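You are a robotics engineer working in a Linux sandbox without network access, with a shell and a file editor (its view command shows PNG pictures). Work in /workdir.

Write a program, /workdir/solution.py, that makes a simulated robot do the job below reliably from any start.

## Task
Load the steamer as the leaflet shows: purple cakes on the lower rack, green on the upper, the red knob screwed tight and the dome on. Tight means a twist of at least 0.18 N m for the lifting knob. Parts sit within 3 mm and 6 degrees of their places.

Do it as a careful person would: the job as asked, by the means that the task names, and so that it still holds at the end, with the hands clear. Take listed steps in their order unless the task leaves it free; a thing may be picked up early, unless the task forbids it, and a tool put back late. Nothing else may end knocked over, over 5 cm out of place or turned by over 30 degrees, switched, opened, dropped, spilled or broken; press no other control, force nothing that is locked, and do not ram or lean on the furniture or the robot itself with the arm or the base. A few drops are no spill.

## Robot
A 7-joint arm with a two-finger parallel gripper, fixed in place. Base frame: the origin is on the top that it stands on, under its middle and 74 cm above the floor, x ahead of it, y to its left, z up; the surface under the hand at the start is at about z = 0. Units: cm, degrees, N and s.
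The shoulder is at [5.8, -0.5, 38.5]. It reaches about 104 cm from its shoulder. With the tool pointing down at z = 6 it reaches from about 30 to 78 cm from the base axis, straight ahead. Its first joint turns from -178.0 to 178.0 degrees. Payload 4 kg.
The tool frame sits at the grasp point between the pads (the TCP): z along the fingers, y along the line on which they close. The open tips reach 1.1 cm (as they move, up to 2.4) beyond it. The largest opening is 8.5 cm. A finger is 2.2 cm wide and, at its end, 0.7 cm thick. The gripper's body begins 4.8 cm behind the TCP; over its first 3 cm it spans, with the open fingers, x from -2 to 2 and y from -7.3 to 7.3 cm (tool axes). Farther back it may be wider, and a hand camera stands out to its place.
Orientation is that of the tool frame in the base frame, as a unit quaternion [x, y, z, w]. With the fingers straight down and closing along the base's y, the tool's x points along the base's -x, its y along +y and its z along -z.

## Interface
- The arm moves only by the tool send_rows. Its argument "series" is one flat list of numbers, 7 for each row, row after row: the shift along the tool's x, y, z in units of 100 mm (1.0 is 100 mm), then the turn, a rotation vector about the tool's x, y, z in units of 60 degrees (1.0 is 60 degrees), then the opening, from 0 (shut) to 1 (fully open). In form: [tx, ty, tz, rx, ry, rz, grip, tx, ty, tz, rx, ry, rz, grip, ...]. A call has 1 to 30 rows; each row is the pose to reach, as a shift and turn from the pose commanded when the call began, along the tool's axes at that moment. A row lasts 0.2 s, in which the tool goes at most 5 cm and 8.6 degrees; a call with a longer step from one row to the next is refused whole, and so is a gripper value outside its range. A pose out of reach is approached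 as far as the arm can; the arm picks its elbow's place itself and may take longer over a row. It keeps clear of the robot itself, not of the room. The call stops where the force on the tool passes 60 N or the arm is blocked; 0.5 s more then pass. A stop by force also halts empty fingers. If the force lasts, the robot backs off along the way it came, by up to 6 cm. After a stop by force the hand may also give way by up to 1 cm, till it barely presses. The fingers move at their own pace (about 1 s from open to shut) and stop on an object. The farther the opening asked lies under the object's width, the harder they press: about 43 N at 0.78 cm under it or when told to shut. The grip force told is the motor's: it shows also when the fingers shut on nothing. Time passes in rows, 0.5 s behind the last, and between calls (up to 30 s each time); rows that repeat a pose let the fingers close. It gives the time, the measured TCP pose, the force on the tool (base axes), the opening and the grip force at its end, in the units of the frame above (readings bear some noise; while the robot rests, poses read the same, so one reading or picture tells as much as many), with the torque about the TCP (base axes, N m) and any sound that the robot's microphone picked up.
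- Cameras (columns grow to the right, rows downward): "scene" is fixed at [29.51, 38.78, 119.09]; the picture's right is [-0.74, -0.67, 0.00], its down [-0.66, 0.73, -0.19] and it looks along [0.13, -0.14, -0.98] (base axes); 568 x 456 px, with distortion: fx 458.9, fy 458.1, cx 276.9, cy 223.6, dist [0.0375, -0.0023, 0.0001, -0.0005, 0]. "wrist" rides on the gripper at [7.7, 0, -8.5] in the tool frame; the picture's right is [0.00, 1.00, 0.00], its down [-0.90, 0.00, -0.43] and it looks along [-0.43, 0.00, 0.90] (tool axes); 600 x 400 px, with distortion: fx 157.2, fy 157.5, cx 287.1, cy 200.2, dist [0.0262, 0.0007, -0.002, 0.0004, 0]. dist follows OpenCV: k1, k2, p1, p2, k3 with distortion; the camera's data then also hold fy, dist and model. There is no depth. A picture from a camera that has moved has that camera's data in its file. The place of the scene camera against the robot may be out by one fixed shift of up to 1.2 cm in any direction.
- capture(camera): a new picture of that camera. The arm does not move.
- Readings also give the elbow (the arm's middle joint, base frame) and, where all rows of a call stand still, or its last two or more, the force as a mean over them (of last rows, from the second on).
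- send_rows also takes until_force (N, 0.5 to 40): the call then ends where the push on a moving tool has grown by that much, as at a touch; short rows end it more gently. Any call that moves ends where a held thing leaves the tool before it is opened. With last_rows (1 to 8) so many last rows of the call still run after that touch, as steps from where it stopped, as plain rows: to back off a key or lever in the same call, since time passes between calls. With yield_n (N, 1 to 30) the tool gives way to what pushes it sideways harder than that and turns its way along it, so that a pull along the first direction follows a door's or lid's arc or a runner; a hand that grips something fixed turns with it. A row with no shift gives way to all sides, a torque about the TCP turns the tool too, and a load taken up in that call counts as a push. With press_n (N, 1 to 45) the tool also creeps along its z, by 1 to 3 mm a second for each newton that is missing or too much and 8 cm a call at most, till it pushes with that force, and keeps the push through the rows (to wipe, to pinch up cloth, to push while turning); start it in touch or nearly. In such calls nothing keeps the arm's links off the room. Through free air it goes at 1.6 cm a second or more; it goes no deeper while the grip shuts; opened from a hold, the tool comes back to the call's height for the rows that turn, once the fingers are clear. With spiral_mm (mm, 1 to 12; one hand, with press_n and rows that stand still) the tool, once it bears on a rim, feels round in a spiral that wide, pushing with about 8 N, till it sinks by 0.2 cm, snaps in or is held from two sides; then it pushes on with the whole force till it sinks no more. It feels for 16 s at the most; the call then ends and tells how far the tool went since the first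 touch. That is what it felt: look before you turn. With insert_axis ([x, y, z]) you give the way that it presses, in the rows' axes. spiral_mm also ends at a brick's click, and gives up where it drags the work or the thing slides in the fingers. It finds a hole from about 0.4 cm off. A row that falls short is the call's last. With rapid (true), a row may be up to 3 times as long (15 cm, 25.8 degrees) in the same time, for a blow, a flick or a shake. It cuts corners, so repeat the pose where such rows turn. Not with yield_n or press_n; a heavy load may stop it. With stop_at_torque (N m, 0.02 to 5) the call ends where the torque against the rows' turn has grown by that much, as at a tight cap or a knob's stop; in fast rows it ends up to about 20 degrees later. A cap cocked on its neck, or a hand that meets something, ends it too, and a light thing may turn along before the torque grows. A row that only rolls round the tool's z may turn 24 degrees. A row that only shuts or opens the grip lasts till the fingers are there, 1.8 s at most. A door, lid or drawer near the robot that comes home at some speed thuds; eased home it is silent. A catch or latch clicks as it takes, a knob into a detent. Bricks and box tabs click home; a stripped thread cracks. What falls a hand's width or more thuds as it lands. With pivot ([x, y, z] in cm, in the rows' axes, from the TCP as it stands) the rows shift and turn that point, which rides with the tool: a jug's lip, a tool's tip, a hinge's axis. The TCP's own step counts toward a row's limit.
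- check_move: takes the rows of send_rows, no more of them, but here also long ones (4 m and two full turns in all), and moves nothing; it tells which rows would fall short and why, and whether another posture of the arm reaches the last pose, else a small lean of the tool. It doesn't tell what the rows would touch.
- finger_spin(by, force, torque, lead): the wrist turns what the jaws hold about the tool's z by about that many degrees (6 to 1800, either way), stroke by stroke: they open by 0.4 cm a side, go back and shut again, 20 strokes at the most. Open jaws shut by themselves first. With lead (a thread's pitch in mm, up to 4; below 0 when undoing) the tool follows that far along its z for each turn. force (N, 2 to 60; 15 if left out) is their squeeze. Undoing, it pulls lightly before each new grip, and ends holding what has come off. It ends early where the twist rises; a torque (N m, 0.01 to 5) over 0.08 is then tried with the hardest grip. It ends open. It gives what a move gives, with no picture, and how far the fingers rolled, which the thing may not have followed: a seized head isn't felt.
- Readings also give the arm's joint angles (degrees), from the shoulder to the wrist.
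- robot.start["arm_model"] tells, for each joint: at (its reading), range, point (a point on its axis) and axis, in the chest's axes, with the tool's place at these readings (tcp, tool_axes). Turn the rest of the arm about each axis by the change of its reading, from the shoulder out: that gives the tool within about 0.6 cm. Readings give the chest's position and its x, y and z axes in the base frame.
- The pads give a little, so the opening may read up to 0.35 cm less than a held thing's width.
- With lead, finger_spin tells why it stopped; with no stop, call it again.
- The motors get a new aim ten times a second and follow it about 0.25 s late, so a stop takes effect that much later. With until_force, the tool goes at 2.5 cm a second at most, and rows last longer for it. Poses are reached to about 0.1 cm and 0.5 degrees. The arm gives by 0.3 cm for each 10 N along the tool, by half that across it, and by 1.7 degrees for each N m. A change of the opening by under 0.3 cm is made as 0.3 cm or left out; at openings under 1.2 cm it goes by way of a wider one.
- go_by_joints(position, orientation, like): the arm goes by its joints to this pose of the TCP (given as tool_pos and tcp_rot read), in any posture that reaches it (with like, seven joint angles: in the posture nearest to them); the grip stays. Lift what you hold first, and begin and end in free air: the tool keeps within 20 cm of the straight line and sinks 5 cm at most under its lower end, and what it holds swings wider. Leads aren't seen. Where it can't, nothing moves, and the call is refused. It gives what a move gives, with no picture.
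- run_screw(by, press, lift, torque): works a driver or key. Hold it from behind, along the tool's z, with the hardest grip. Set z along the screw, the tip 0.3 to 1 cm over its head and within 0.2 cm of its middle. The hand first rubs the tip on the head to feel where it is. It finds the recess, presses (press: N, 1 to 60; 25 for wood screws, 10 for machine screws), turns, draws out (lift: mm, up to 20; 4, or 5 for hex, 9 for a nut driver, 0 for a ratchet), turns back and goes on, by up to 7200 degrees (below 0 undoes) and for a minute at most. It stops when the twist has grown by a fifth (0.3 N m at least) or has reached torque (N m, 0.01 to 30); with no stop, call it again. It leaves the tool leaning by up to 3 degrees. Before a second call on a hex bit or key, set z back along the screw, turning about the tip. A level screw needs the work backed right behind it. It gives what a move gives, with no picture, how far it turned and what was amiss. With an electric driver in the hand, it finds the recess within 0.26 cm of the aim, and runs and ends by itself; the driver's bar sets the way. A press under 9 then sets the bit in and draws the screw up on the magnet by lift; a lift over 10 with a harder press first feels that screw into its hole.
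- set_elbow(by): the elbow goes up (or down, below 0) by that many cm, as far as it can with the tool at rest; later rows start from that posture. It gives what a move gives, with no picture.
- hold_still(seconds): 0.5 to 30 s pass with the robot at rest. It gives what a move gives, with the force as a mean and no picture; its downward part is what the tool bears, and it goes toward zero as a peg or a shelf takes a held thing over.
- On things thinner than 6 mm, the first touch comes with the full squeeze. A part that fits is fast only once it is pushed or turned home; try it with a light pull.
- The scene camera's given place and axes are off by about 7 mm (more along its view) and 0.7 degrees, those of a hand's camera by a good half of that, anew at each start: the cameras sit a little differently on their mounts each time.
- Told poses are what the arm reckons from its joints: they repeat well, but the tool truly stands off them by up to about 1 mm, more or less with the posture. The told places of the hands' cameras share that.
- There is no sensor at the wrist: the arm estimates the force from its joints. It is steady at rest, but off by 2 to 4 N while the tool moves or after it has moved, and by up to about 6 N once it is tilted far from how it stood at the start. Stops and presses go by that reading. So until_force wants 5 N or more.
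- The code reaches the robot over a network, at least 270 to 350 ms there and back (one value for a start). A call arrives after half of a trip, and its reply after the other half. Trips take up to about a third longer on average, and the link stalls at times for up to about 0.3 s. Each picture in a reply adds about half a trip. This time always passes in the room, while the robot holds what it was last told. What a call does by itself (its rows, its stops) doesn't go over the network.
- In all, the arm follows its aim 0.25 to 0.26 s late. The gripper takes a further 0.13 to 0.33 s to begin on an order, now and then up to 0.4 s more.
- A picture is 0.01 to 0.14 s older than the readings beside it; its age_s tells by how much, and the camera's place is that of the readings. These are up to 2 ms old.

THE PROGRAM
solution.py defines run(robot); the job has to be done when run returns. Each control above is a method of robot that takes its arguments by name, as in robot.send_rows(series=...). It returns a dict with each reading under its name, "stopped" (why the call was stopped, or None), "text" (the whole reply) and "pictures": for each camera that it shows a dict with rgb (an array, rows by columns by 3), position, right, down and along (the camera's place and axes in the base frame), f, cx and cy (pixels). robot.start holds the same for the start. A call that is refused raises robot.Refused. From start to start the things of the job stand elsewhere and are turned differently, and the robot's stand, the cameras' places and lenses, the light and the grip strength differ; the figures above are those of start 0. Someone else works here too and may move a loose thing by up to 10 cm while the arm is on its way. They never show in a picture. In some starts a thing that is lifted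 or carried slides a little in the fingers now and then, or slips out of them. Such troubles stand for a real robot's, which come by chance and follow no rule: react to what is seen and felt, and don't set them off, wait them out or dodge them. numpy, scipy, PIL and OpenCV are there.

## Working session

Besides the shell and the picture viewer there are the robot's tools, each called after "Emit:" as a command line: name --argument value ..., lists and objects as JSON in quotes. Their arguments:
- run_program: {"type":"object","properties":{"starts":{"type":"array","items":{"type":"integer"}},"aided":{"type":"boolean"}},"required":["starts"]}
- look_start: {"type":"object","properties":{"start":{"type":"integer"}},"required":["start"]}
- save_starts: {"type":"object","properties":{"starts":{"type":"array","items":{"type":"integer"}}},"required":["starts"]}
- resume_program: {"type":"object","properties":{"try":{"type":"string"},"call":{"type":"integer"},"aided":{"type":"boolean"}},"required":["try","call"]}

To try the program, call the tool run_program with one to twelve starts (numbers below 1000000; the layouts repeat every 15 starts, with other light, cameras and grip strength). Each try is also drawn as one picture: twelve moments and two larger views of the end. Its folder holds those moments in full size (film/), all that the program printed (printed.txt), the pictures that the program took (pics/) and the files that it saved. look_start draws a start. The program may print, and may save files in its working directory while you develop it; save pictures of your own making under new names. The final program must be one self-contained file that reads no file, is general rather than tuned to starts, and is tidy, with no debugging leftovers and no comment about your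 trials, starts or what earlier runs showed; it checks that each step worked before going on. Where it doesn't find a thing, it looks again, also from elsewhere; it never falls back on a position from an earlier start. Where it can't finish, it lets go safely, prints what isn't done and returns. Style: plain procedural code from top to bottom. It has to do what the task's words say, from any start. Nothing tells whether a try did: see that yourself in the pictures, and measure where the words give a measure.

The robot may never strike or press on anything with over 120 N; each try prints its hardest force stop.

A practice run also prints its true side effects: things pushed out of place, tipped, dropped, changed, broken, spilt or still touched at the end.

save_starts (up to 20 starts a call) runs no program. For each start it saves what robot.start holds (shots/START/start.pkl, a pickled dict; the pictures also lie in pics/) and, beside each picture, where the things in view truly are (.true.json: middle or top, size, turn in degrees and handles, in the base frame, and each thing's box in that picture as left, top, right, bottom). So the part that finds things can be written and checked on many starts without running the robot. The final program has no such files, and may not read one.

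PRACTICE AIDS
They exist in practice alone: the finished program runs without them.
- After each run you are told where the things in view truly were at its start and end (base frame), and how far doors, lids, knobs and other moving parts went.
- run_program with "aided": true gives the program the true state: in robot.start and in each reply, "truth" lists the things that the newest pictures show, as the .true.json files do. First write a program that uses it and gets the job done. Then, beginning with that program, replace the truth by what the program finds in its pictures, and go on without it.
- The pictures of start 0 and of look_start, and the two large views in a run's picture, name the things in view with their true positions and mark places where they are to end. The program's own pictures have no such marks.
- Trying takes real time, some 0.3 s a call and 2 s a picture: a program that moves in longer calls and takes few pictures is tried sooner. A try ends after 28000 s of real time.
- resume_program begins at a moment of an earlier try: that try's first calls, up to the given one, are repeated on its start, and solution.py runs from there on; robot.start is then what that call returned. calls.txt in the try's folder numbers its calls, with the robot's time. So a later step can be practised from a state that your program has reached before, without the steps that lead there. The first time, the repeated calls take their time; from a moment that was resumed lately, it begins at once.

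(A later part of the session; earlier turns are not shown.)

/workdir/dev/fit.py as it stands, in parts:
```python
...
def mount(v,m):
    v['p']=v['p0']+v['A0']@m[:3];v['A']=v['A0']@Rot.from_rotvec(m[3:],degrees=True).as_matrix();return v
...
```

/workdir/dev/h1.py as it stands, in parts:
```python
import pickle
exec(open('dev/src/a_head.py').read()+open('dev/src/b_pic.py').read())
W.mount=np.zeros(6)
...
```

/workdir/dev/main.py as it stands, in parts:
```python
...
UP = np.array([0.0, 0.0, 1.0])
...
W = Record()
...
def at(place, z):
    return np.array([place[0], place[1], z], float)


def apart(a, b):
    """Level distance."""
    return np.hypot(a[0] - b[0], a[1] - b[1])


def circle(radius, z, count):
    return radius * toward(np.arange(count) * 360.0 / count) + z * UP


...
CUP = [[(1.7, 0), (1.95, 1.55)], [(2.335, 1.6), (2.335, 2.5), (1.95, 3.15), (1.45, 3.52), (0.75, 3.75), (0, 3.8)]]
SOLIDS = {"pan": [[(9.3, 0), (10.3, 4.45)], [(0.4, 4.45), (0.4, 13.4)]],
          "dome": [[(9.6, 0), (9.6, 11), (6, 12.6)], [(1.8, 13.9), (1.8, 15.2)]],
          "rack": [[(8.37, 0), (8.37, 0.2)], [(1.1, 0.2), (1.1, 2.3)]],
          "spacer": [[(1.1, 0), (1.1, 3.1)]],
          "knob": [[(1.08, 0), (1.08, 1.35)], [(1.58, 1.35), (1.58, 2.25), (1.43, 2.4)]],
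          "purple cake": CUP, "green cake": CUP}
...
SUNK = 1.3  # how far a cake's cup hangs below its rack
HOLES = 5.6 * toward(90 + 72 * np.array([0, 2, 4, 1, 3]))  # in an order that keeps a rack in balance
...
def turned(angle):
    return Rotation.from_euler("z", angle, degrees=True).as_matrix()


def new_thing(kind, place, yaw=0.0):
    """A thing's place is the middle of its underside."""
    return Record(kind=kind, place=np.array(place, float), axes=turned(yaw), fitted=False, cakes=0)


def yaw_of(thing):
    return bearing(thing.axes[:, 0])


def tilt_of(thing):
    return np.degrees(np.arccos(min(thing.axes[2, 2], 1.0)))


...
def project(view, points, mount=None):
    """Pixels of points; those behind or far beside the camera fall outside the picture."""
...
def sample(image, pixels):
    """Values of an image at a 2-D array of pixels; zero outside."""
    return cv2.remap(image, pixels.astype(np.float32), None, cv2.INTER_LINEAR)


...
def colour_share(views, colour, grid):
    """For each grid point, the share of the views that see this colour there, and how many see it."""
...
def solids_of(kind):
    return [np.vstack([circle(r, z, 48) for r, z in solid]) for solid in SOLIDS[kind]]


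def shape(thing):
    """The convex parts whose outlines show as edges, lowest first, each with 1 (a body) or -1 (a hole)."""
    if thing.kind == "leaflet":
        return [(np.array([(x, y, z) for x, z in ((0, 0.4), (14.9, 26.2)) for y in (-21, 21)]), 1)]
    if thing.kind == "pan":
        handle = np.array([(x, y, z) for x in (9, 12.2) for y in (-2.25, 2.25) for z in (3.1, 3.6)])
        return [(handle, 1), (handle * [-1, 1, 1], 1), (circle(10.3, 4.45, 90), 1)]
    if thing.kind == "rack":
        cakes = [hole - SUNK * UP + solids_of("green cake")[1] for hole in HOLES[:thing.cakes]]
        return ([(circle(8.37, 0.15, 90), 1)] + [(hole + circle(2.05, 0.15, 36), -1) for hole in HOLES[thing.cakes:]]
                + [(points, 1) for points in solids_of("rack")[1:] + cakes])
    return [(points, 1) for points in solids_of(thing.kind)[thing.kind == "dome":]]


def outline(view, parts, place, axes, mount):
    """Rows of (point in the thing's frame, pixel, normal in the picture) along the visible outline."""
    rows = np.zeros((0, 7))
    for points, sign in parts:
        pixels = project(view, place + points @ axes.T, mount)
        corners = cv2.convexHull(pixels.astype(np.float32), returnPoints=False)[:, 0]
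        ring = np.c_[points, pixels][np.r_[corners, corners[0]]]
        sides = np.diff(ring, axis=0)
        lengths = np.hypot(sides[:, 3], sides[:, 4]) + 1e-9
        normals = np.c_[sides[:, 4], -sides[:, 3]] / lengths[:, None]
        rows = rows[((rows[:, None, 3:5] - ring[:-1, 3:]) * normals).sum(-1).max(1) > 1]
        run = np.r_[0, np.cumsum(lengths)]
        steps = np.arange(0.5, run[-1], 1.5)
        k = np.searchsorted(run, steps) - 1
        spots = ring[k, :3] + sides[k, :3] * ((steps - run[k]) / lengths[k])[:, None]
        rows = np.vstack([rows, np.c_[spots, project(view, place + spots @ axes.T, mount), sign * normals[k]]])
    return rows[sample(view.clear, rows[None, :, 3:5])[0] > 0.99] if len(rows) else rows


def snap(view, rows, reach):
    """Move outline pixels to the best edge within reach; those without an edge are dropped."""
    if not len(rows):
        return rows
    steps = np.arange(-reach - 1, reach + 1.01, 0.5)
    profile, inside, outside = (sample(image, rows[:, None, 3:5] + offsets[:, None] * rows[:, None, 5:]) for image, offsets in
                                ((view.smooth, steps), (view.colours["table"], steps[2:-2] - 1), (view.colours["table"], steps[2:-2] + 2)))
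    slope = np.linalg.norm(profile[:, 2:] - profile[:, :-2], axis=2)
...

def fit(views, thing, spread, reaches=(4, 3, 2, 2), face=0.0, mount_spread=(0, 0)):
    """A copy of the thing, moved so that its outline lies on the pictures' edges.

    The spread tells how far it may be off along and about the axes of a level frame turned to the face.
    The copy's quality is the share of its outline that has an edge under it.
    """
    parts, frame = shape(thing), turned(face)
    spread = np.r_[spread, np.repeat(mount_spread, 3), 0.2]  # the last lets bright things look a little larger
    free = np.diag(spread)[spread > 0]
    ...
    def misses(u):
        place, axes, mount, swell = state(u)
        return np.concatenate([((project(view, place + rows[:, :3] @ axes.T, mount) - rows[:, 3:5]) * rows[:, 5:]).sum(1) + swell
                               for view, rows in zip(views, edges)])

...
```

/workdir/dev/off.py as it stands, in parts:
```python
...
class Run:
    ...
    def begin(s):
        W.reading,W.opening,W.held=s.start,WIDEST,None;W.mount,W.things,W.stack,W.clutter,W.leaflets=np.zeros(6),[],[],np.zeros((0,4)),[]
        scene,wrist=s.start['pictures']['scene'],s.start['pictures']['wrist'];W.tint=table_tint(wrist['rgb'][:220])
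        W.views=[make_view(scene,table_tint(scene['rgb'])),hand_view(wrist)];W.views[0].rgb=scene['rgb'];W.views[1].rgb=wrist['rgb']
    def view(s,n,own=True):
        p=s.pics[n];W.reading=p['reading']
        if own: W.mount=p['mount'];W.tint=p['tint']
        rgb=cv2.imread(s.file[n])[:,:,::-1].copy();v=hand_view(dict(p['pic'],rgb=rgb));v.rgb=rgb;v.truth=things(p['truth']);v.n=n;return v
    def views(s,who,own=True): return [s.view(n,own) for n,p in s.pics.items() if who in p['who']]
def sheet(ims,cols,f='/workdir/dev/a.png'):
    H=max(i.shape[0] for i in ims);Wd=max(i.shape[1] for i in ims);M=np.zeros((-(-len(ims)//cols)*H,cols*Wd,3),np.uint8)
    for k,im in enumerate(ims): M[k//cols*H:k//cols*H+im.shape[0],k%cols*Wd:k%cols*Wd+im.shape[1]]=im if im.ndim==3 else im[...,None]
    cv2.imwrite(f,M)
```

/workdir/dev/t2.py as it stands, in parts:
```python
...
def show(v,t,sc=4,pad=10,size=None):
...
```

```bash
cd /workdir/dev; grep -h '^pan' ../runs/01[56]*/trace.txt; cat > p1.py <<'E'
from t2 import *
import re
ims=[]
for name in ('015_start0','016_start1','016_start2','016_start3','016_start4'):
    r=Run(name);r.begin();V=r.views('measure_pan')[:4]
    c=[float(x) for x in re.search(r'^pan \d \[(.*?)\]',open(r.d+'/trace.txt').read(),re.M).group(1).split()]
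    pan=fit(V,new_thing('pan',at(c,0)+[.3,.3,0]),(1,1,0,0,0,0),(8,6,4))
    yaws=np.arange(0,180,2.)
    pad=np.array([(x,y,3.6) for x in(-11.7,-11.1,11.1,11.7) for y in np.linspace(-2,2,9)])
    P=np.array([pan.place+pad@turned(y).T for y in yaws])
    b=colour_share(V,'black',P)[0].mean(1);tb=colour_share(V,'table',P)[0].mean(1);s=b-tb
    print(name,yaws[b.argmax()],yaws[s.argmax()],np.round(s[::5],1))
    f=fit(V,new_thing('pan',pan.place,yaws[s.argmax()]),(1,1,0,0,0,3));print('   ',f.place,yaw_of(f),f.quality)
    ims+=[show(v,f,size=380) for v in V]
sheet(ims,4)
E
python3 p1.py
```

```text
pan 4 [52.29  7.27  0.  ] 44.99301391270675 0.7897310513447433
pan 4 [ 41.94 -36.93   0.  ] -0.4206604550564817 0.8178484107579462
pan 4 [48.82  3.59  0.  ] 44.74401088369128 0.811240073304826
pan 4 [55.83 17.66  0.  ] 68.69279257926767 0.7996505532906232
pan 4 [ 41.75 -10.57   0.  ] 45.17176414702196 0.834375
015_start0 44.0 44.0 [-1.  -1.  -1.  -0.4  0.3  0.3 -0.4 -1.  -1.  -1.  -1.  -1.  -1.  -1.  -1.  -0.9 -0.9 -1. ]
    [52.29  7.27  0.  ] 44.890310814909334 0.7944954128440367
016_start1 0.0 0.0 [ 0.5 -0.1 -0.7 -1.  -1.  -1.  -1.  -1.  -1.  -1.  -1.  -1.  -1.  -1.  -1.  -1.  -0.7 -0.1]
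    [ 41.94 -36.93   0.  ] -0.39348781687870577 0.8123471882640587
016_start2 44.0 44.0 [-1.  -1.  -1.  -0.4  0.2  0.2 -0.4 -0.9 -0.9 -0.9 -0.9 -1.  -1.  -1.  -1.  -1.  -1.  -1. ]
    [48.82  3.59  0.  ] 44.66783197384404 0.8197923029932804
016_start3 44.0 44.0 [-1.  -1.  -1.  -0.4  0.2  0.3 -0.4 -0.9 -0.9 -0.9 -0.9 -1.  -1.  -1.  -1.  -1.  -1.  -1. ]
    [55.83 17.66  0.  ] 44.63122259381472 0.8161721931355439
016_start4 44.0 46.0 [-1.  -1.  -1.  -0.4  0.1  0.1 -0.4 -0.9 -1.  -1.  -1.  -1.  -0.9 -0.9 -0.9 -1.  -1.  -1. ]
    [ 41.75 -10.57   0.  ] 45.3261455840343 0.84125
```

```bash
cd /workdir/dev; cat > p2.py <<'E'
from t2 import *
import main
ims=[]
for name in ('016_start1','016_start4'):
    r=Run(name);r.begin()
    for v in r.views('put_dome'):
        t=[t for t in v.truth if 'dome' in t['name']][0];print(t)
        d=new_thing('dome',np.array(t['centre'])-[0,0,7.6])
        sc=3;im=cv2.resize((255*(v.rgb[:,:,::-1]/255.)**.6).astype(np.uint8),None,fx=sc,fy=sc,interpolation=cv2.INTER_CUBIC)
        for rr,z,c in((9.6,0,(0,0,255)),(1.8,15.15,(0,255,255))):
            for u in project(v,d.place+circle(rr,z,24)): cv2.circle(im,tuple(np.round(((u+.5)*sc-.5)*8).astype(int)),10,c,-1,cv2.LINE_AA,3)
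        ims.append(im[200:1050,420:1320])
sheet(ims,2)
E
python3 p2.py
```

```text
{'name': 'glass dome', 'centre': [14.9, -52.0, 7.6], 'size': [19.2, 19.2, 15.2], 'yaw': 148.0, 'tilt': 0, 'foot_top_z': [0.0, 15.2]}
{'name': 'glass dome', 'centre': [14.9, -52.0, 7.6], 'size': [19.2, 19.2, 15.2], 'yaw': 148.0, 'tilt': 0, 'foot_top_z': [0.0, 15.2]}
{'name': 'glass dome', 'centre': [41.9, -36.9, 24.4], 'size': [19.2, 19.2, 15.2], 'yaw': -177.0, 'tilt': 0, 'foot_top_z': [16.7, 32.0]}
{'name': 'glass dome', 'centre': [33.5, -42.2, 7.6], 'size': [19.2, 19.2, 15.2], 'yaw': 127.0, 'tilt': 0, 'foot_top_z': [0.0, 15.2]}
{'name': 'glass dome', 'centre': [41.0, -10.5, 24.3], 'size': [19.2, 19.2, 15.2], 'yaw': 168.0, 'tilt': 0, 'foot_top_z': [16.6, 32.0]}
```

View /workdir/dev/a.png

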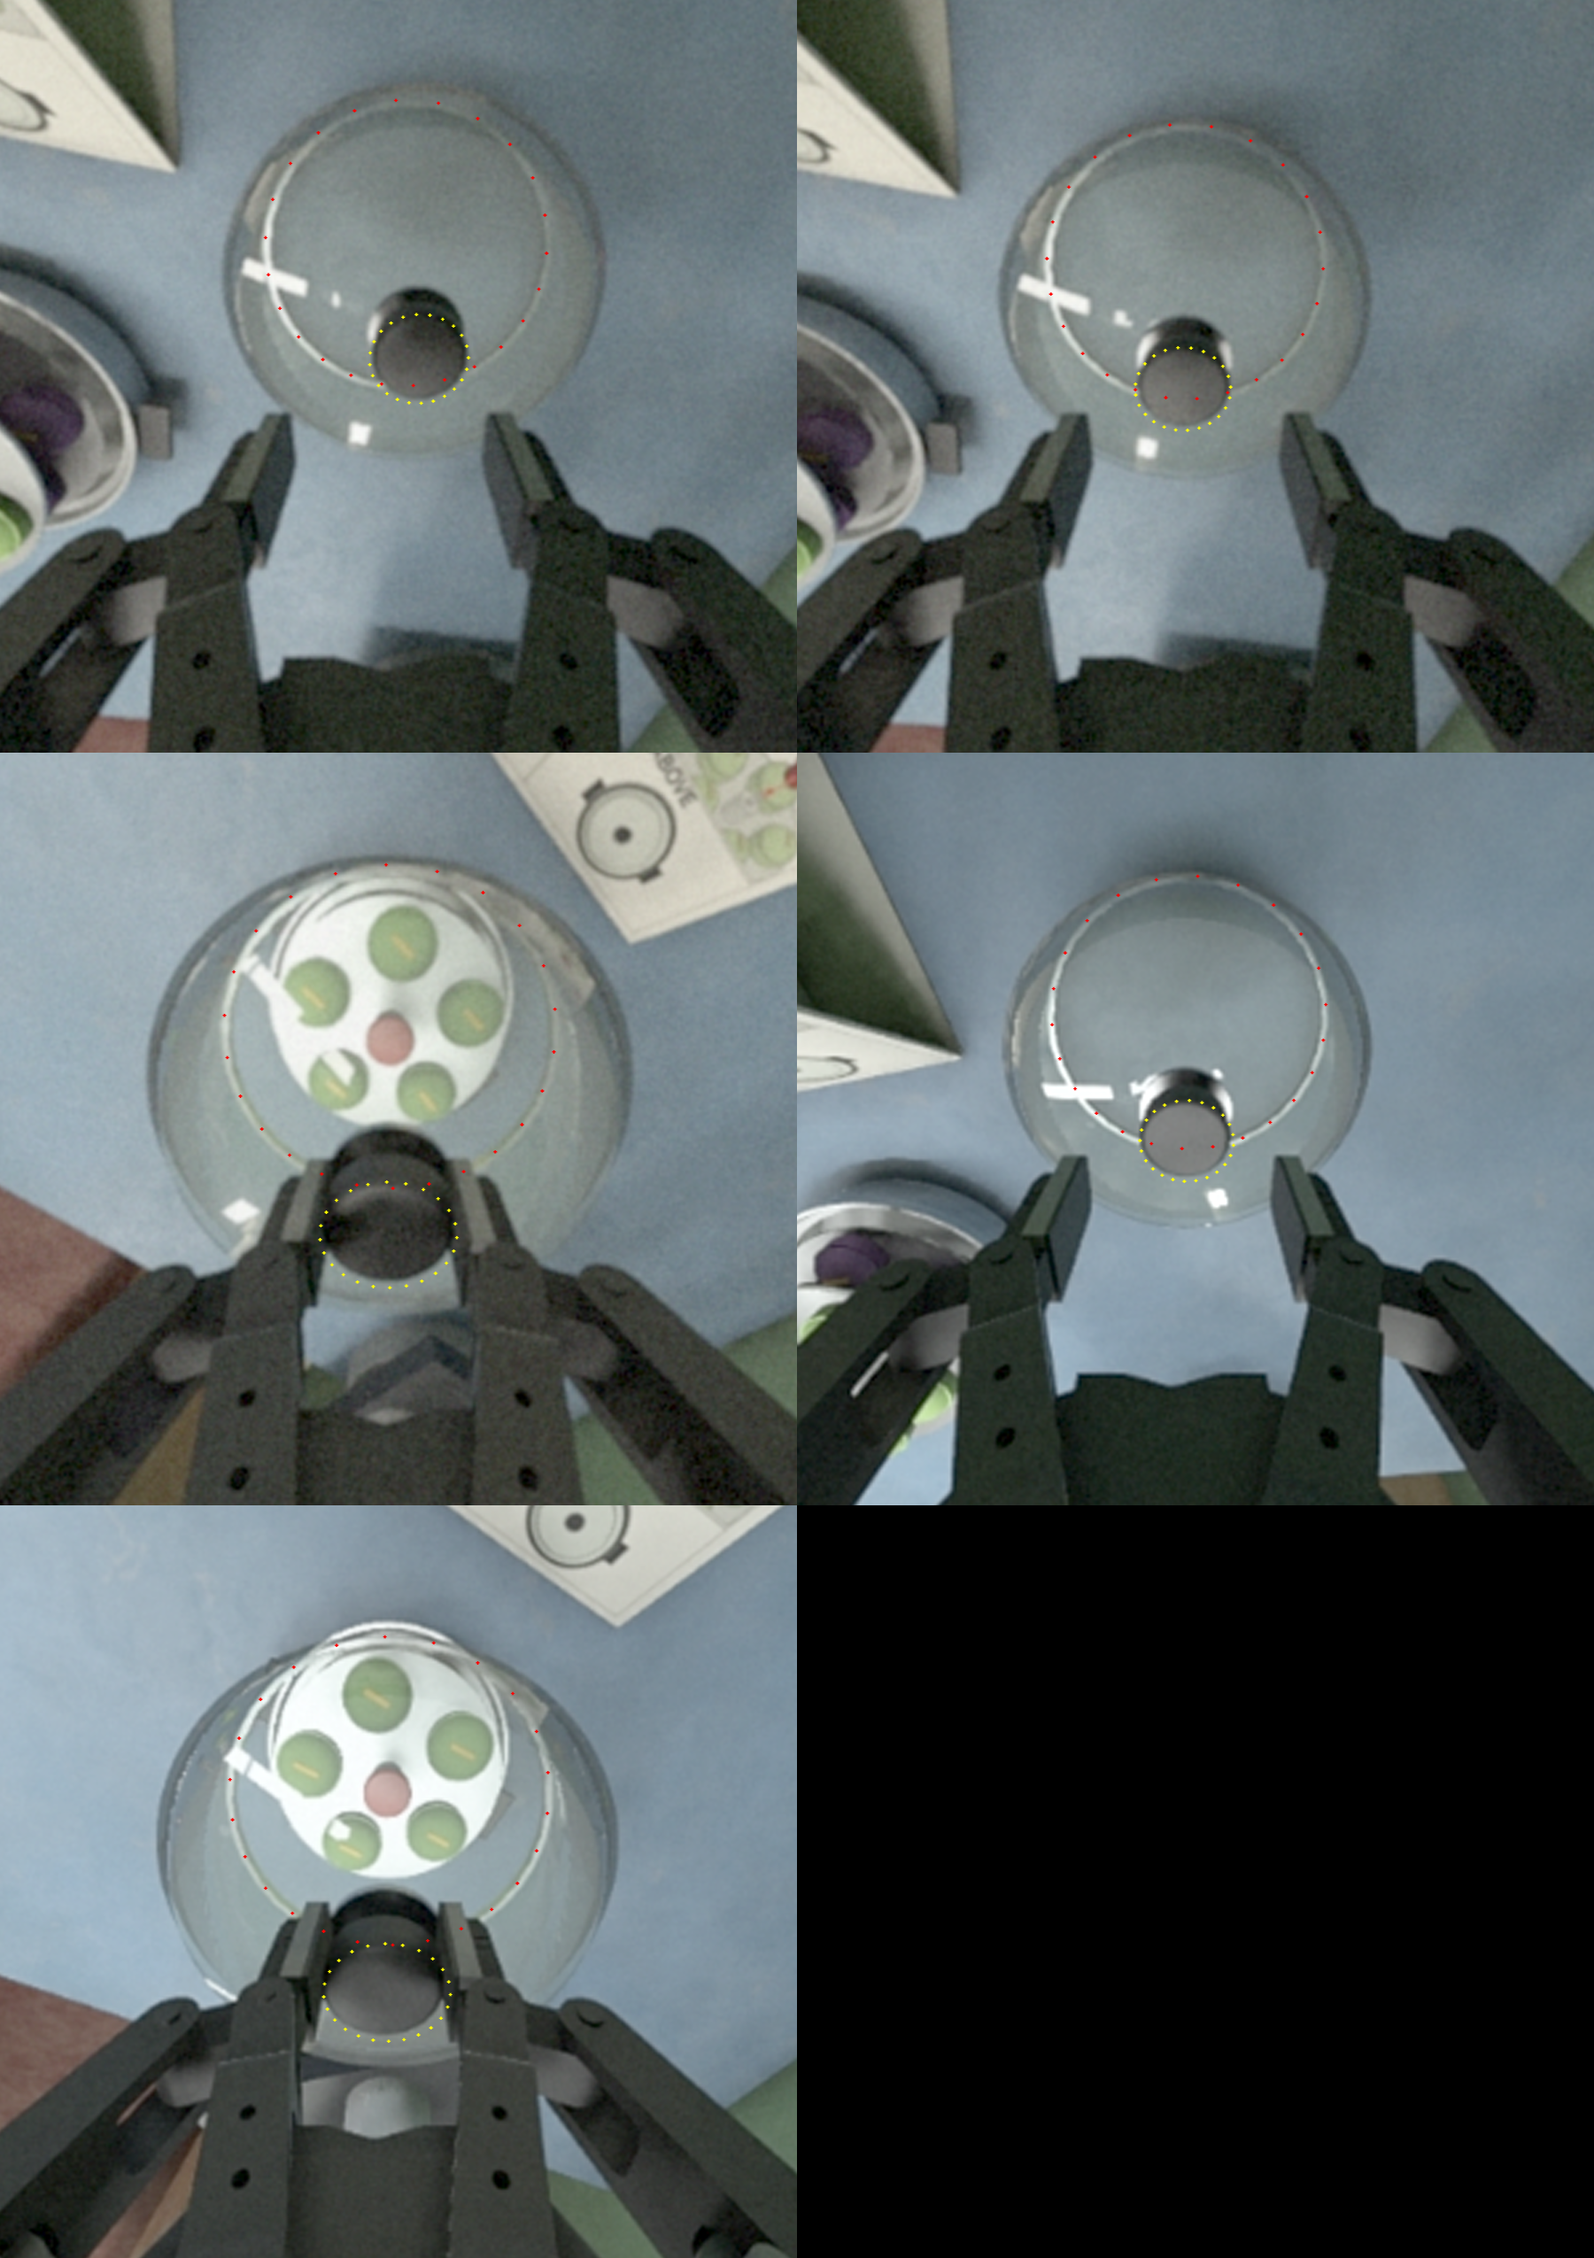

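```bash
cd /workdir/dev; cat > p3.py <<'E'
from t2 import *
import main
from scipy.optimize import least_squares
D=[]
for name in ('015_start0','016_start1','016_start2','016_start3','016_start4'):
    r=Run(name);r.begin()
    for v in r.views('put_dome'):
        t=[t for t in v.truth if 'dome' in t['name']][0]
        D.append((v,np.array(t['centre'])-[0,0,7.6],W.mount.copy()))
def parts(p):
    R,z0,H,rb,zb,rk,zk,zl=p
    t=np.radians(np.arange(0,90,10))
    glass=np.vstack([circle(R,0,72)]+[circle(R*np.cos(a),z0+H*np.sin(a),72) for a in t])
    return [(glass,1),(circle(rb,zb,48),1),(np.vstack([circle(rk,zl,48),circle(rk,zk,48)]),1)]
p=np.array([9.5,8,4.5,2.2,12.6,1.75,15.1,13.6])
for reach in (6,4,3,2,2):
    E=[]
    for v,c,m in D:
        rows=snap(v,outline(v,parts(p),c,np.eye(3),m),reach);E.append(rows)
    def res(q):
        out=[]
        for (v,c,m),rows in zip(D,E):
            ps=parts(q);z=rows[:,2];rad=np.hypot(rows[:,0],rows[:,1]);idx=np.where(rad>4,0,np.where(z<13.2,1,2));o=np.zeros(len(rows))
            for i in range(3):
                px=project(v,c+ps[i][0],m);k=idx==i
                o[k]=(rows[k,5:]@px.T).max(1)-(rows[k,5:]*rows[k,3:5]).sum(1)
            out.append(o)
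        return np.concatenate(out+[(q-p)*1])
    s=least_squares(res,p,loss='cauchy',f_scale=.6);p=s.x;print(p,np.median(abs(s.fun)))
ims=[]
for v,c,m in D[::2]:
    sc=3;im=cv2.resize((255*(v.rgb[:,:,::-1]/255.)**.6).astype(np.uint8),None,fx=sc,fy=sc,interpolation=cv2.INTER_CUBIC)
    for u in outline(v,parts(p),c,np.eye(3),m)[::4,3:5]: cv2.circle(im,tuple(np.round(((u+.5)*sc-.5)*8).astype(int)),8,(0,0,255),-1,cv2.LINE_AA,3)
    ims.append(im[250:850,570:1170])
sheet(ims,3)
E
python3 p3.py
```

```text
[ 9.39  8.12  4.56  1.91 12.37  1.76 14.93 13.69] 0.9702910432413034
[ 9.36  8.42  3.22  1.92 12.4   1.76 14.93 13.7 ] 0.8140656330239722
[ 9.37  8.43  3.21  1.96 12.5   1.76 14.93 13.7 ] 0.7091530799350068
[ 9.37  8.47  3.09  1.99 12.58  1.75 14.94 13.69] 0.5662690025743728
[ 9.37  8.47  3.06  1.99 12.62  1.75 14.94 13.69] 0.5626430331899428
```

View /workdir/dev/a.png

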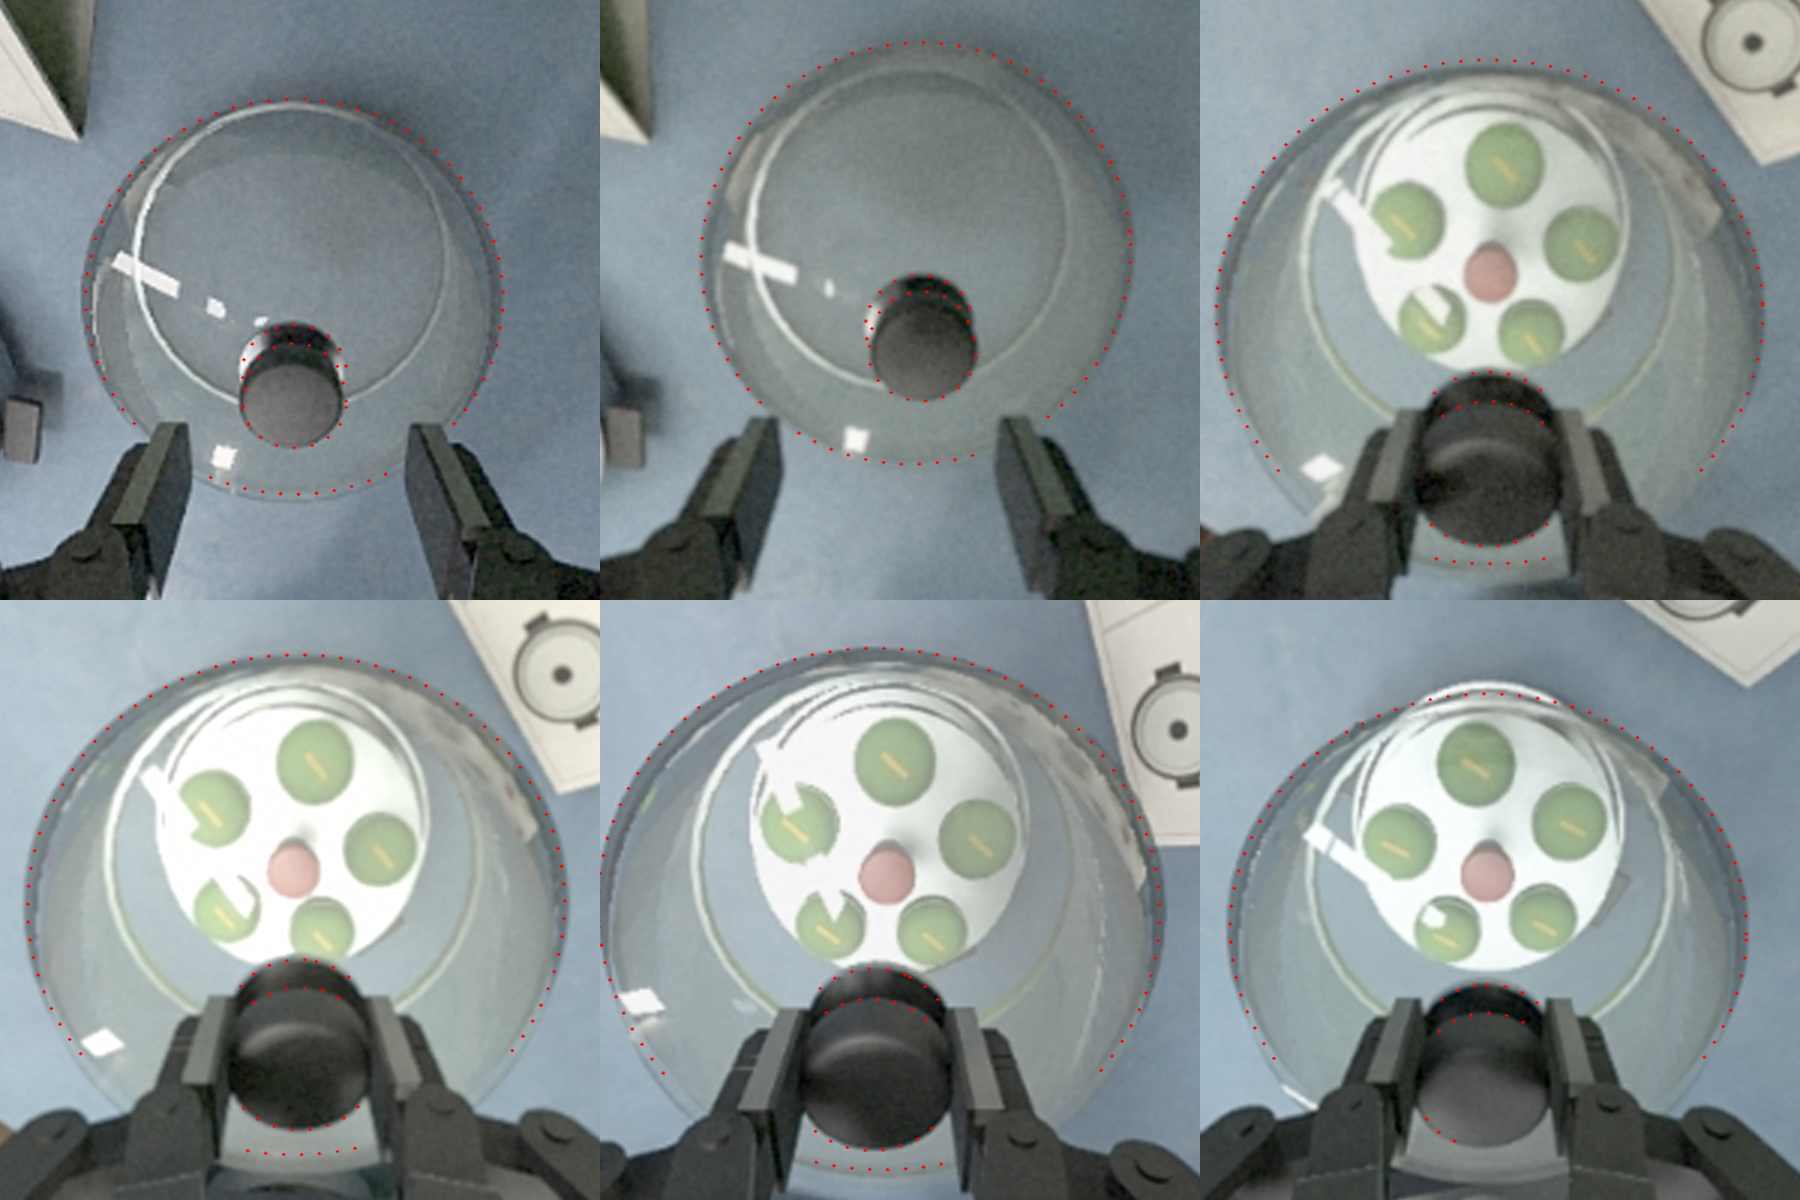

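```bash
cd /workdir/dev; python3 - <<'E'
import re
s=open('src/c_find.py').read()
a=s.index('def shape(thing)');b=s.index('def fit(views')
s=s[:a]+'''def shape(thing):
    """The convex parts whose outlines show, lowest first, each with 1 (a body), -1 (a hole) or 0 (a bright line)."""
    if thing.kind == "leaflet":
        return [(np.array([(x, y, z) for x, z in ((0, 0.4), (14.9, 26.2)) for y in (-21, 21)]), 1)]
    if thing.kind == "pan":
        handle = np.array([(x, y, z) for x in (9, 12.2) for y in (-2.25, 2.25) for z in (3.1, 3.6)])
        return [(handle, 1), (handle * [-1, 1, 1], 1), (circle(10.3, 4.45, 90), 1)]
    if thing.kind == "rack":
        cakes = [hole - SUNK * UP + solids_of("green cake")[1] for hole in HOLES[:thing.cakes]]
        return ([(circle(8.37, 0.15, 90), 1)] + [(hole + circle(2.05, 0.15, 36), -1) for hole in HOLES[thing.cakes:]]
                + [(points, 1) for points in solids_of("rack")[1:] + cakes])
    parts = [(points, 1) for points in solids_of(thing.kind)]
    if thing.kind == "dome":
        parts.insert(1, (circle(9.45, 0.3, 90), 0))
    return parts


def outline(view, parts, place, axes, mount):
    """Rows of (point in the thing's frame, pixel, normal in the picture, is it a line) along the visible outline."""
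    rows = np.zeros((0, 8))
    for points, sign in parts:
        pixels = project(view, place + points @ axes.T, mount)
        corners = cv2.convexHull(pixels.astype(np.float32), returnPoints=False)[:, 0]
        ring = np.c_[points, pixels][np.r_[corners, corners[0]]]
        sides = np.diff(ring, axis=0)
        lengths = np.hypot(sides[:, 3], sides[:, 4]) + 1e-9
        normals = np.c_[sides[:, 4], -sides[:, 3]] / lengths[:, None]
        rows = rows[((rows[:, None, 3:5] - ring[:-1, 3:]) * normals).sum(-1).max(1) > 1]
        run = np.r_[0, np.cumsum(lengths)]
        steps = np.arange(0.5, run[-1], 1.5)
        k = np.searchsorted(run, steps) - 1
        spots = ring[k, :3] + sides[k, :3] * ((steps - run[k]) / lengths[k])[:, None]
        rows = np.vstack([rows, np.c_[spots, project(view, place + spots @ axes.T, mount), (sign or 1) * normals[k], 0 * k + (sign == 0)]])
    return rows[sample(view.clear, rows[None, :, 3:5])[0] > 0.99] if len(rows) else rows


def snap(view, rows, reach):
    """Move outline pixels to the best edge or line within reach; those without one are dropped."""
    if not len(rows):
        return rows
    steps = np.arange(-reach - 0.5, reach + 0.51, 0.5)

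    def across(image, offset):
        return sample(image, rows[:, None, 3:5] + (steps + offset)[:, None] * rows[:, None, 5:7])

    edge = np.linalg.norm(across(view.smooth, 0.5) - across(view.smooth, -0.5), axis=2)
    line = (2 * across(view.smooth, 0) - across(view.smooth, -2) - across(view.smooth, 2)).mean(2)
    onto_table = np.maximum(across(view.colours["table"], 2) - across(view.colours["table"], -1), 0)[:, 1:-1]
    strength = np.where(rows[:, 7:], line, edge)
    before, here, after = strength[:, :-2], strength[:, 1:-1], strength[:, 2:]
    crest = (here >= before) & (here > after) & (here > 0.35)
    merit = crest * here * (1 + 6 * onto_table) * np.exp(-0.5 * (steps[1:-1] / reach) ** 2)
    best = np.arange(len(rows)), merit.argmax(1)
    offset = steps[1:-1] + 0.25 * (before - after) / np.minimum(before - 2 * here + after, -1e-6)
    return np.c_[rows[:, :3], rows[:, 3:5] + offset[best][:, None] * rows[:, 5:7], rows[:, 5:]][crest[best]]


'''+s[b:]
s=s.replace("- rows[:, 3:5]) * rows[:, 5:]).sum(1) + swell","- rows[:, 3:5]) * rows[:, 5:7]).sum(1) + swell")
open('src/c_find.py','w').write(s)
E
cat > p3.py <<'E'
from t2 import *
import main
from scipy.optimize import least_squares
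D=[]
for name in ('015_start0','016_start1','016_start2','016_start3','016_start4'):
    r=Run(name);r.begin()
    for v in r.views('put_dome'):
        t=[t for t in v.truth if 'dome' in t['name']][0]
        D.append((v,np.array(t['centre'])-[0,0,7.6],W.mount.copy()))
def parts(p):
    R,z0,r1,r2,r3,rb,zb,rk,zk,zl,rr,zr=p
    glass=np.vstack([circle(a,z,72) for a,z in((R,0),(R,z0),(r1,9.5),(r2,10.7),(r3,11.7))])
    return [(glass,1),(circle(rr,zr,90),0),(circle(rb,zb,48),1),(np.vstack([circle(rk,zl,48),circle(rk,zk,48)]),1)]
p=np.array([9.4,8,8.9,7.8,5.8,2.0,12.6,1.75,14.95,13.7,9.45,.3])
for reach in (5,4,3,2,2,2):
    E=[]
    for v,c,m in D:
        rows=snap(v,outline(v,parts(p),c,np.eye(3),m),reach);E.append(rows)
    def res(q):
        out=[]
        for (v,c,m),rows in zip(D,E):
            ps=parts(q);z=rows[:,2];rad=np.hypot(rows[:,0],rows[:,1]);idx=np.where(rows[:,7]>0,1,np.where(rad>4,0,np.where(z<13.2,2,3)));o=np.zeros(len(rows))
            for i in range(4):
                px=project(v,c+ps[i][0],m);k=idx==i
                o[k]=(rows[k,5:7]@px.T).max(1)-(rows[k,5:7]*rows[k,3:5]).sum(1)
            out.append(o)
        return np.concatenate(out+[(q-p)*1])
    s=least_squares(res,p,loss='cauchy',f_scale=.6);p=s.x;print(p,np.median(abs(s.fun)))
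main.shape=lambda t:parts(p)
for v,c,m in D:
    W.mount=m;held=c[2]>5
    for d in ((0,0,0),(.7,0,0),(-.5,.5,0)):
        f=fit([v],new_thing('dome',c+d),(1,1,.3*held,0,2*held,0),(6,4,3,2,2),v.hand[3]);print((f.place-c)@turned(v.hand[3]),'%.1f %.2f'%(tilt_of(f),f.quality),end='   ')
    print(held)
E
python3 p3.py
```

```text
[ 9.31  8.7   8.7   7.78  5.8   1.82 12.13  1.76 14.93 13.7   9.36  0.75] 0.6028403196502836
[ 9.31  8.72  8.72  7.69  5.8   1.89 12.32  1.76 14.93 13.7   9.36  0.75] 0.5401127777059287
[ 9.32  8.74  8.68  7.68  5.8   1.96 12.5   1.76 14.93 13.7   9.37  0.75] 0.4941476367314124
[ 9.32  8.76  8.68  7.68  5.8   1.99 12.59  1.75 14.94 13.69  9.37  0.75] 0.46560228714480445
[ 9.32  8.76  8.68  7.67  5.8   1.99 12.61  1.75 14.94 13.69  9.37  0.75] 0.4664532686210947
[ 9.32  8.77  8.68  7.67  5.8   1.99 12.62  1.75 14.94 13.69  9.37  0.75] 0.46615493068011915
[-0.    0.11  0.  ] 0.0 0.75   [-0.    0.11  0.  ] 0.0 0.74   [-0.    0.11  0.  ] 0.0 0.74   False
[0.06 0.17 0.  ] 0.0 0.69   [0.15 0.14 0.04] 3.0 0.45   [-0.47  0.38  0.03] 2.1 0.38   True
[-0.01 -0.07  0.  ] 0.0 0.73   [-0.01 -0.07  0.  ] 0.0 0.73   [-0.01 -0.07  0.  ] 0.0 0.73   False
[-0.01 -0.05  0.  ] 0.0 0.77   [-0.01 -0.05  0.  ] 0.0 0.77   [-0.01 -0.05  0.  ] 0.0 0.76   False
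[-0.07 -0.03 -0.05] 0.0 0.69   [-0.05 -0.01 -0.1 ] 0.2 0.68   [-0.05 -0.03  0.37] 2.4 0.55   True
[-0.05 -0.04  0.  ] 0.0 0.80   [-0.05 -0.04  0.  ] 0.0 0.81   [-0.05 -0.04  0.  ] 0.0 0.81   False
[0.08 0.   0.03] 0.3 0.71   [ 0.11 -0.   -0.06] 2.3 0.42   [-0.23  0.14 -0.27] 0.1 0.39   True
[-0.06 -0.05  0.  ] 0.0 0.80   [-0.06 -0.05  0.  ] 0.0 0.80   [-0.06 -0.05  0.  ] 0.0 0.80   False
[ 0.02 -0.08  0.01] 0.0 0.67   [ 0.07 -0.09 -0.09] 2.7 0.39   [-0.19  0.17 -0.09] 0.1 0.34   True
[0.02 0.05 0.  ] 0.0 0.77   [0.02 0.05 0.  ] 0.0 0.77   [0.02 0.05 0.  ] 0.0 0.78   False
[0.06 0.03 0.05] 0.1 0.74   [ 0.02 -0.   -0.23] 0.9 0.54   [ 0.08 -0.04 -0.04] 4.0 0.50   True
```

```bash
cd /workdir/dev; python3 - <<'E'
s=open('src/a_head.py').read()
s=s.replace('''"dome": [[(9.6, 0), (9.6, 11), (6, 12.6)], [(1.8, 13.9), (1.8, 15.2)]],''','''"dome": [[(9.35, 0), (9.35, 8.75), (8.55, 9.7), (7.67, 10.7), (6.1, 11.5), (4, 12.1)],
                   [(2.0, 12.3), (2.0, 12.6)], [(1.75, 13.7), (1.75, 14.95)]],''')
open('src/a_head.py','w').write(s)
s=open('src/c_find.py').read()
s=s.replace("circle(9.45, 0.3, 90)","circle(9.37, 0.75, 90)")
open('src/c_find.py','w').write(s)
E
cat > p4.py <<'E'
from t2 import *
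import main
HALF={'spacer':1.55,'knob':1.2,'cake':1.9,'rack':1.15,'dome':7.6}
def truth_held(v):
    p=v.hand[:3];t=min(v.truth,key=lambda t:np.linalg.norm(np.array(t['centre'])-p)) if v.truth else None
    k=[k for k in('spacer','knob','purple cake','green cake','rack','dome') if k in t['name']][0]
    return new_thing(k,np.array(t['centre'])-[0,0,HALF[k.split()[-1]]],t['yaw']),t
if __name__=='__main__':
  ims=[]
  for name in ('016_start1','016_start2','016_start3','016_start4'):
    r=Run(name);r.begin();seen={}
    for n,p in r.pics.items():
        if 'check_grip' in p['who'] and 'rack' not in p['who'] and 'dome' not in p['who'] and 'set_down' not in p['who']:
            v=r.view(n);th,t=truth_held(v);seen[th.kind]=seen.get(th.kind,0)+1
            if seen[th.kind]<=1+(th.kind=='spacer'): ims.append(show(v,th,size=350,pad=14))
  sheet(ims,5)
E
python3 p4.py
```

```text
(no output)
```

View /workdir/dev/a.png

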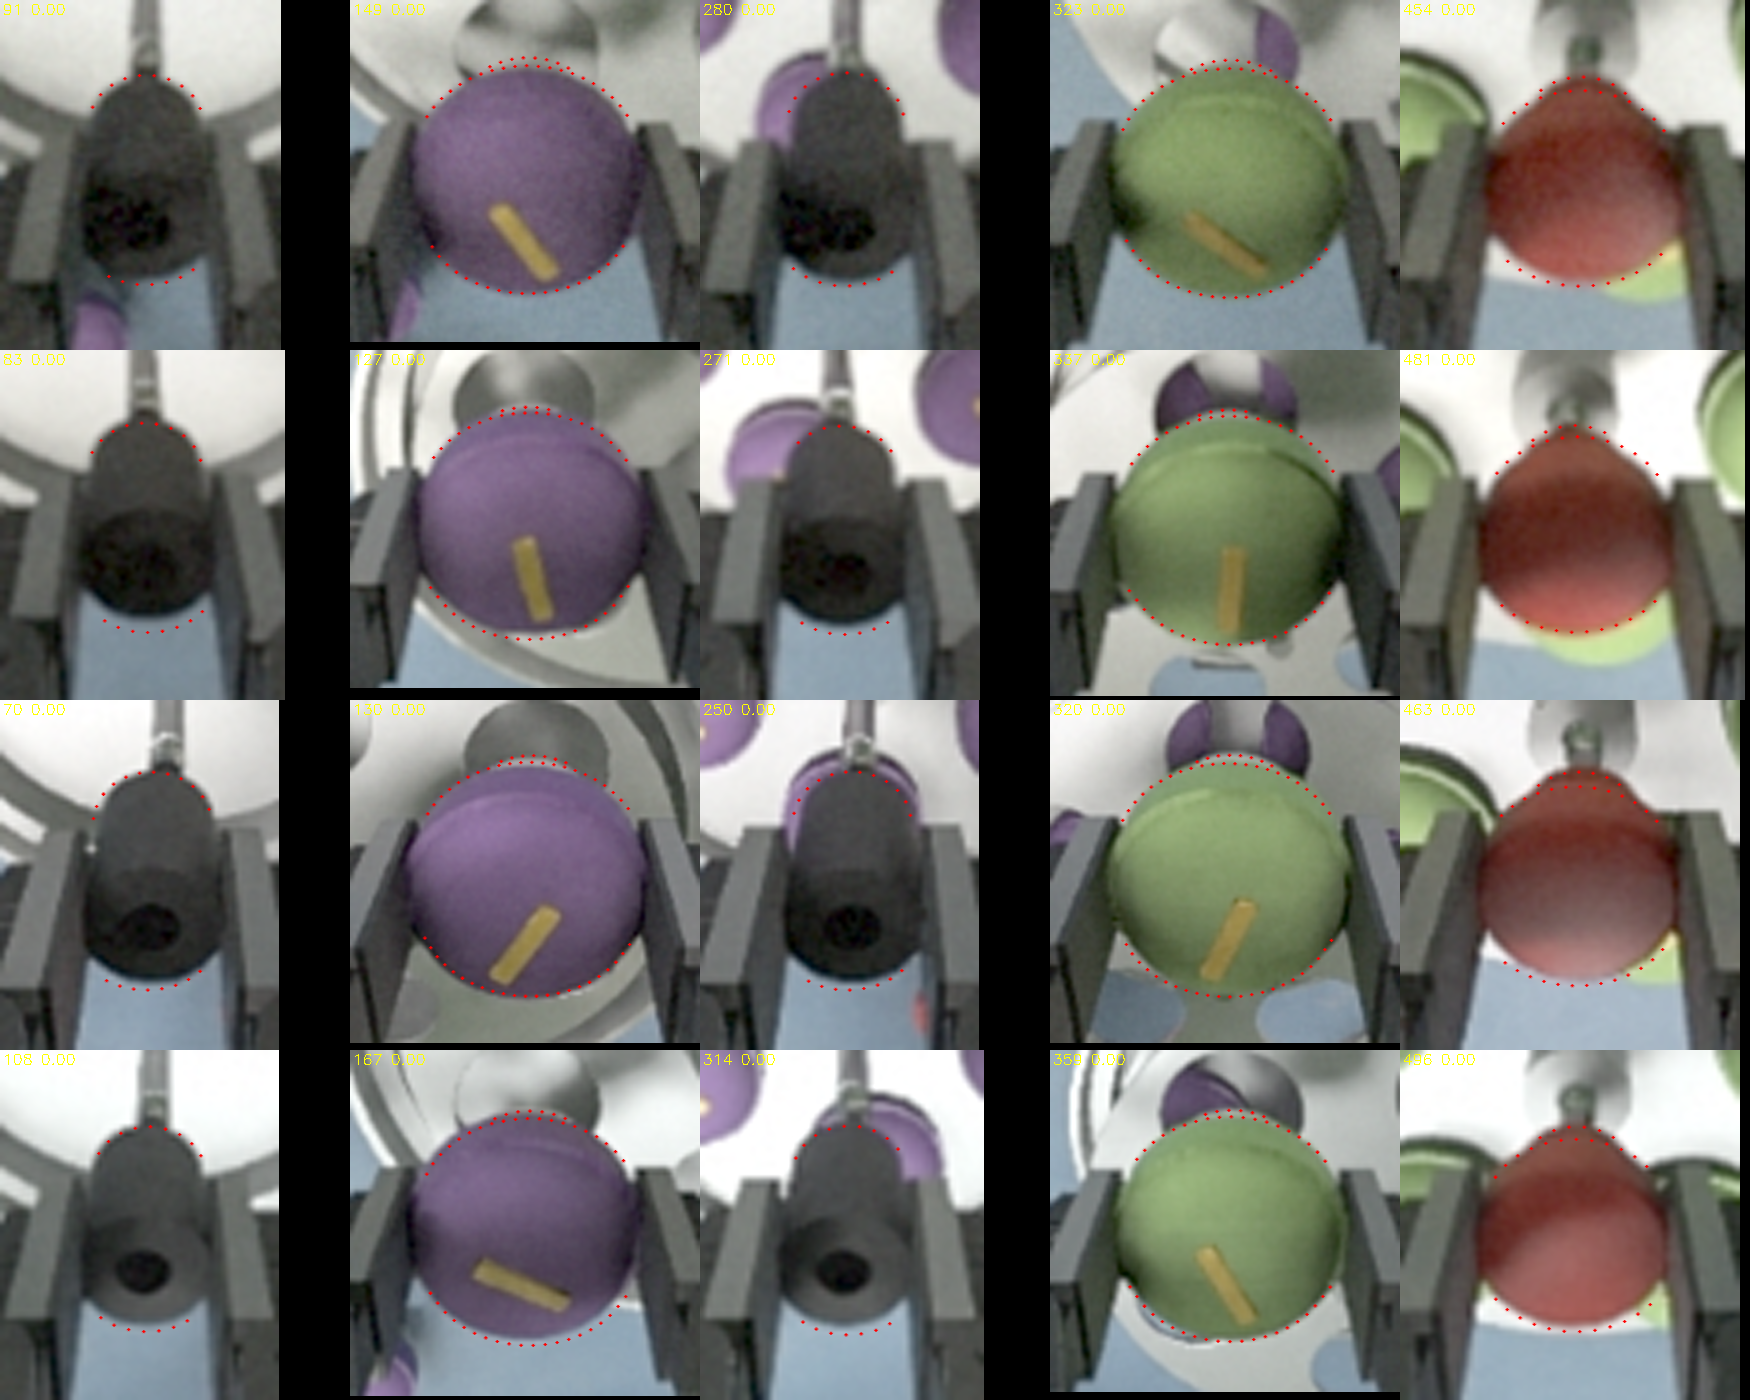

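```bash
cd /workdir/dev; cat > p5.py <<'E'
from p4 import *
from scipy.optimize import least_squares
D={}
for name in ('015_start0','016_start1','016_start2','016_start3','016_start4'):
    r=Run(name);r.begin()
    for n,p in r.pics.items():
        if ('check_grip' in p['who'] or 'pick>look' in p['who']) and 'rack' not in p['who'] and 'dome' not in p['who']:
            v=r.view(n)
            if not v.truth: continue
            th,t=truth_held(v)
            if t['tilt']<1 and apart(th.place,v.hand)<4 and abs(v.hand[4])<3: D.setdefault(th.kind.split()[-1],[]).append((v,th.place,W.mount.copy(),'check_grip' in p['who']))
import pickle
for kind,S in (('spacer',[[(1.1,0),(1.1,2.9),(1.0,3.1)]]),('knob',SOLIDS['knob']),('cake',CUP)):
    sizes=np.cumsum([0]+[len(s) for s in S]);p0=np.vstack(S).ravel().astype(float);p=p0.copy();DD=D[kind][:60]
    def parts(q):
        q=q.reshape(-1,2);return [(np.vstack([circle(a,z,48) for a,z in q[i:j]]),1) for i,j in zip(sizes,sizes[1:])]
    for reach in (3,2,2):
        E=[snap(v,outline(v,parts(p),c,np.eye(3),m),reach) for v,c,m,h in DD]
        def res(q):
            out=[];ps=parts(q)
            for (v,c,m,h),rows in zip(DD,E):
                idx=(rows[:,2]>S[0][-1][1]+.02).astype(int) if len(S)>1 else np.zeros(len(rows),int);o=np.zeros(len(rows))
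                for i in range(len(S)):
                    px=project(v,c+ps[i][0],m);k=idx==i
                    o[k]=(rows[k,5:7]@px.T).max(1)-(rows[k,5:7]*rows[k,3:5]).sum(1)
                out.append(o*(2 if h else 1))
            return np.concatenate(out+[(q-p0)*np.tile([10,30],len(q)//2)])
        s=least_squares(res,p,loss='soft_l1',f_scale=.7,max_nfev=8);p=s.x
    print(kind,len(DD),[tuple(np.round(x,2).tolist()) for x in p.reshape(-1,2)],np.median(abs(s.fun)))
    main.shape=lambda t:parts(p);errs={0:[],1:[]}
    for v,c,m,h in DD:
        W.mount=m;f=fit([v],new_thing('knob',c),(.3,.05,.3,0,0,0) if h else (1,1,0,0,0,0),(4,3,2,2),v.hand[3]);errs[h].append(np.r_[(f.place-c)@turned(v.hand[3]),f.quality])
    for h in (0,1): print('  held' if h else '  table',np.mean(errs[h],0),np.std(errs[h],0),np.min(errs[h],0),np.max(errs[h],0))
E
time python3 p5.py
```

```text
spacer 20 [(1.0, -0.35), (1.09, 2.93), (0.98, 3.05)] 0.6662445265589554
  table [0.   0.03 0.   0.91] [0.05 0.08 0.   0.01] [-0.09 -0.1   0.    0.88] [0.08 0.17 0.   0.92]
  held [-0.03  0.01 -0.04  0.77] [0.06 0.05 0.06 0.05] [-0.2  -0.05 -0.16  0.68] [0.01 0.1  0.03 0.82]
knob 10 [(1.49, 1.02), (1.08, 1.35), (1.68, 1.35), (1.53, 2.23), (1.44, 2.4)] 0.5980262951877648
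  table [-0.06 -0.    0.    0.82] [0.04 0.05 0.   0.07] [-0.12 -0.1   0.    0.72] [-0.02  0.04  0.    0.91]
  held [-0.01 -0.01 -0.    0.5 ] [0.07 0.03 0.1  0.04] [-0.13 -0.04 -0.12  0.43] [0.07 0.02 0.13 0.56]
cake 60 [(1.67, 0.01), (2.21, 1.18), (2.28, 1.54), (2.33, 2.58), (2.0, 3.06), (1.45, 3.52), (0.75, 3.75), (0.0, 3.8)] 0.7906290436423742
  table [-0.    0.05  0.    0.76] [0.05 0.07 0.   0.08] [-0.08 -0.06  0.    0.55] [0.08 0.22 0.   0.89]
  held [0.08 0.03 0.05 0.77] [0.08 0.04 0.05 0.06] [-0.07 -0.05 -0.06  0.63] [0.22 0.12 0.13 0.88]
real	0m9.785s
user	0m9.395s
sys	0m1.579s
```

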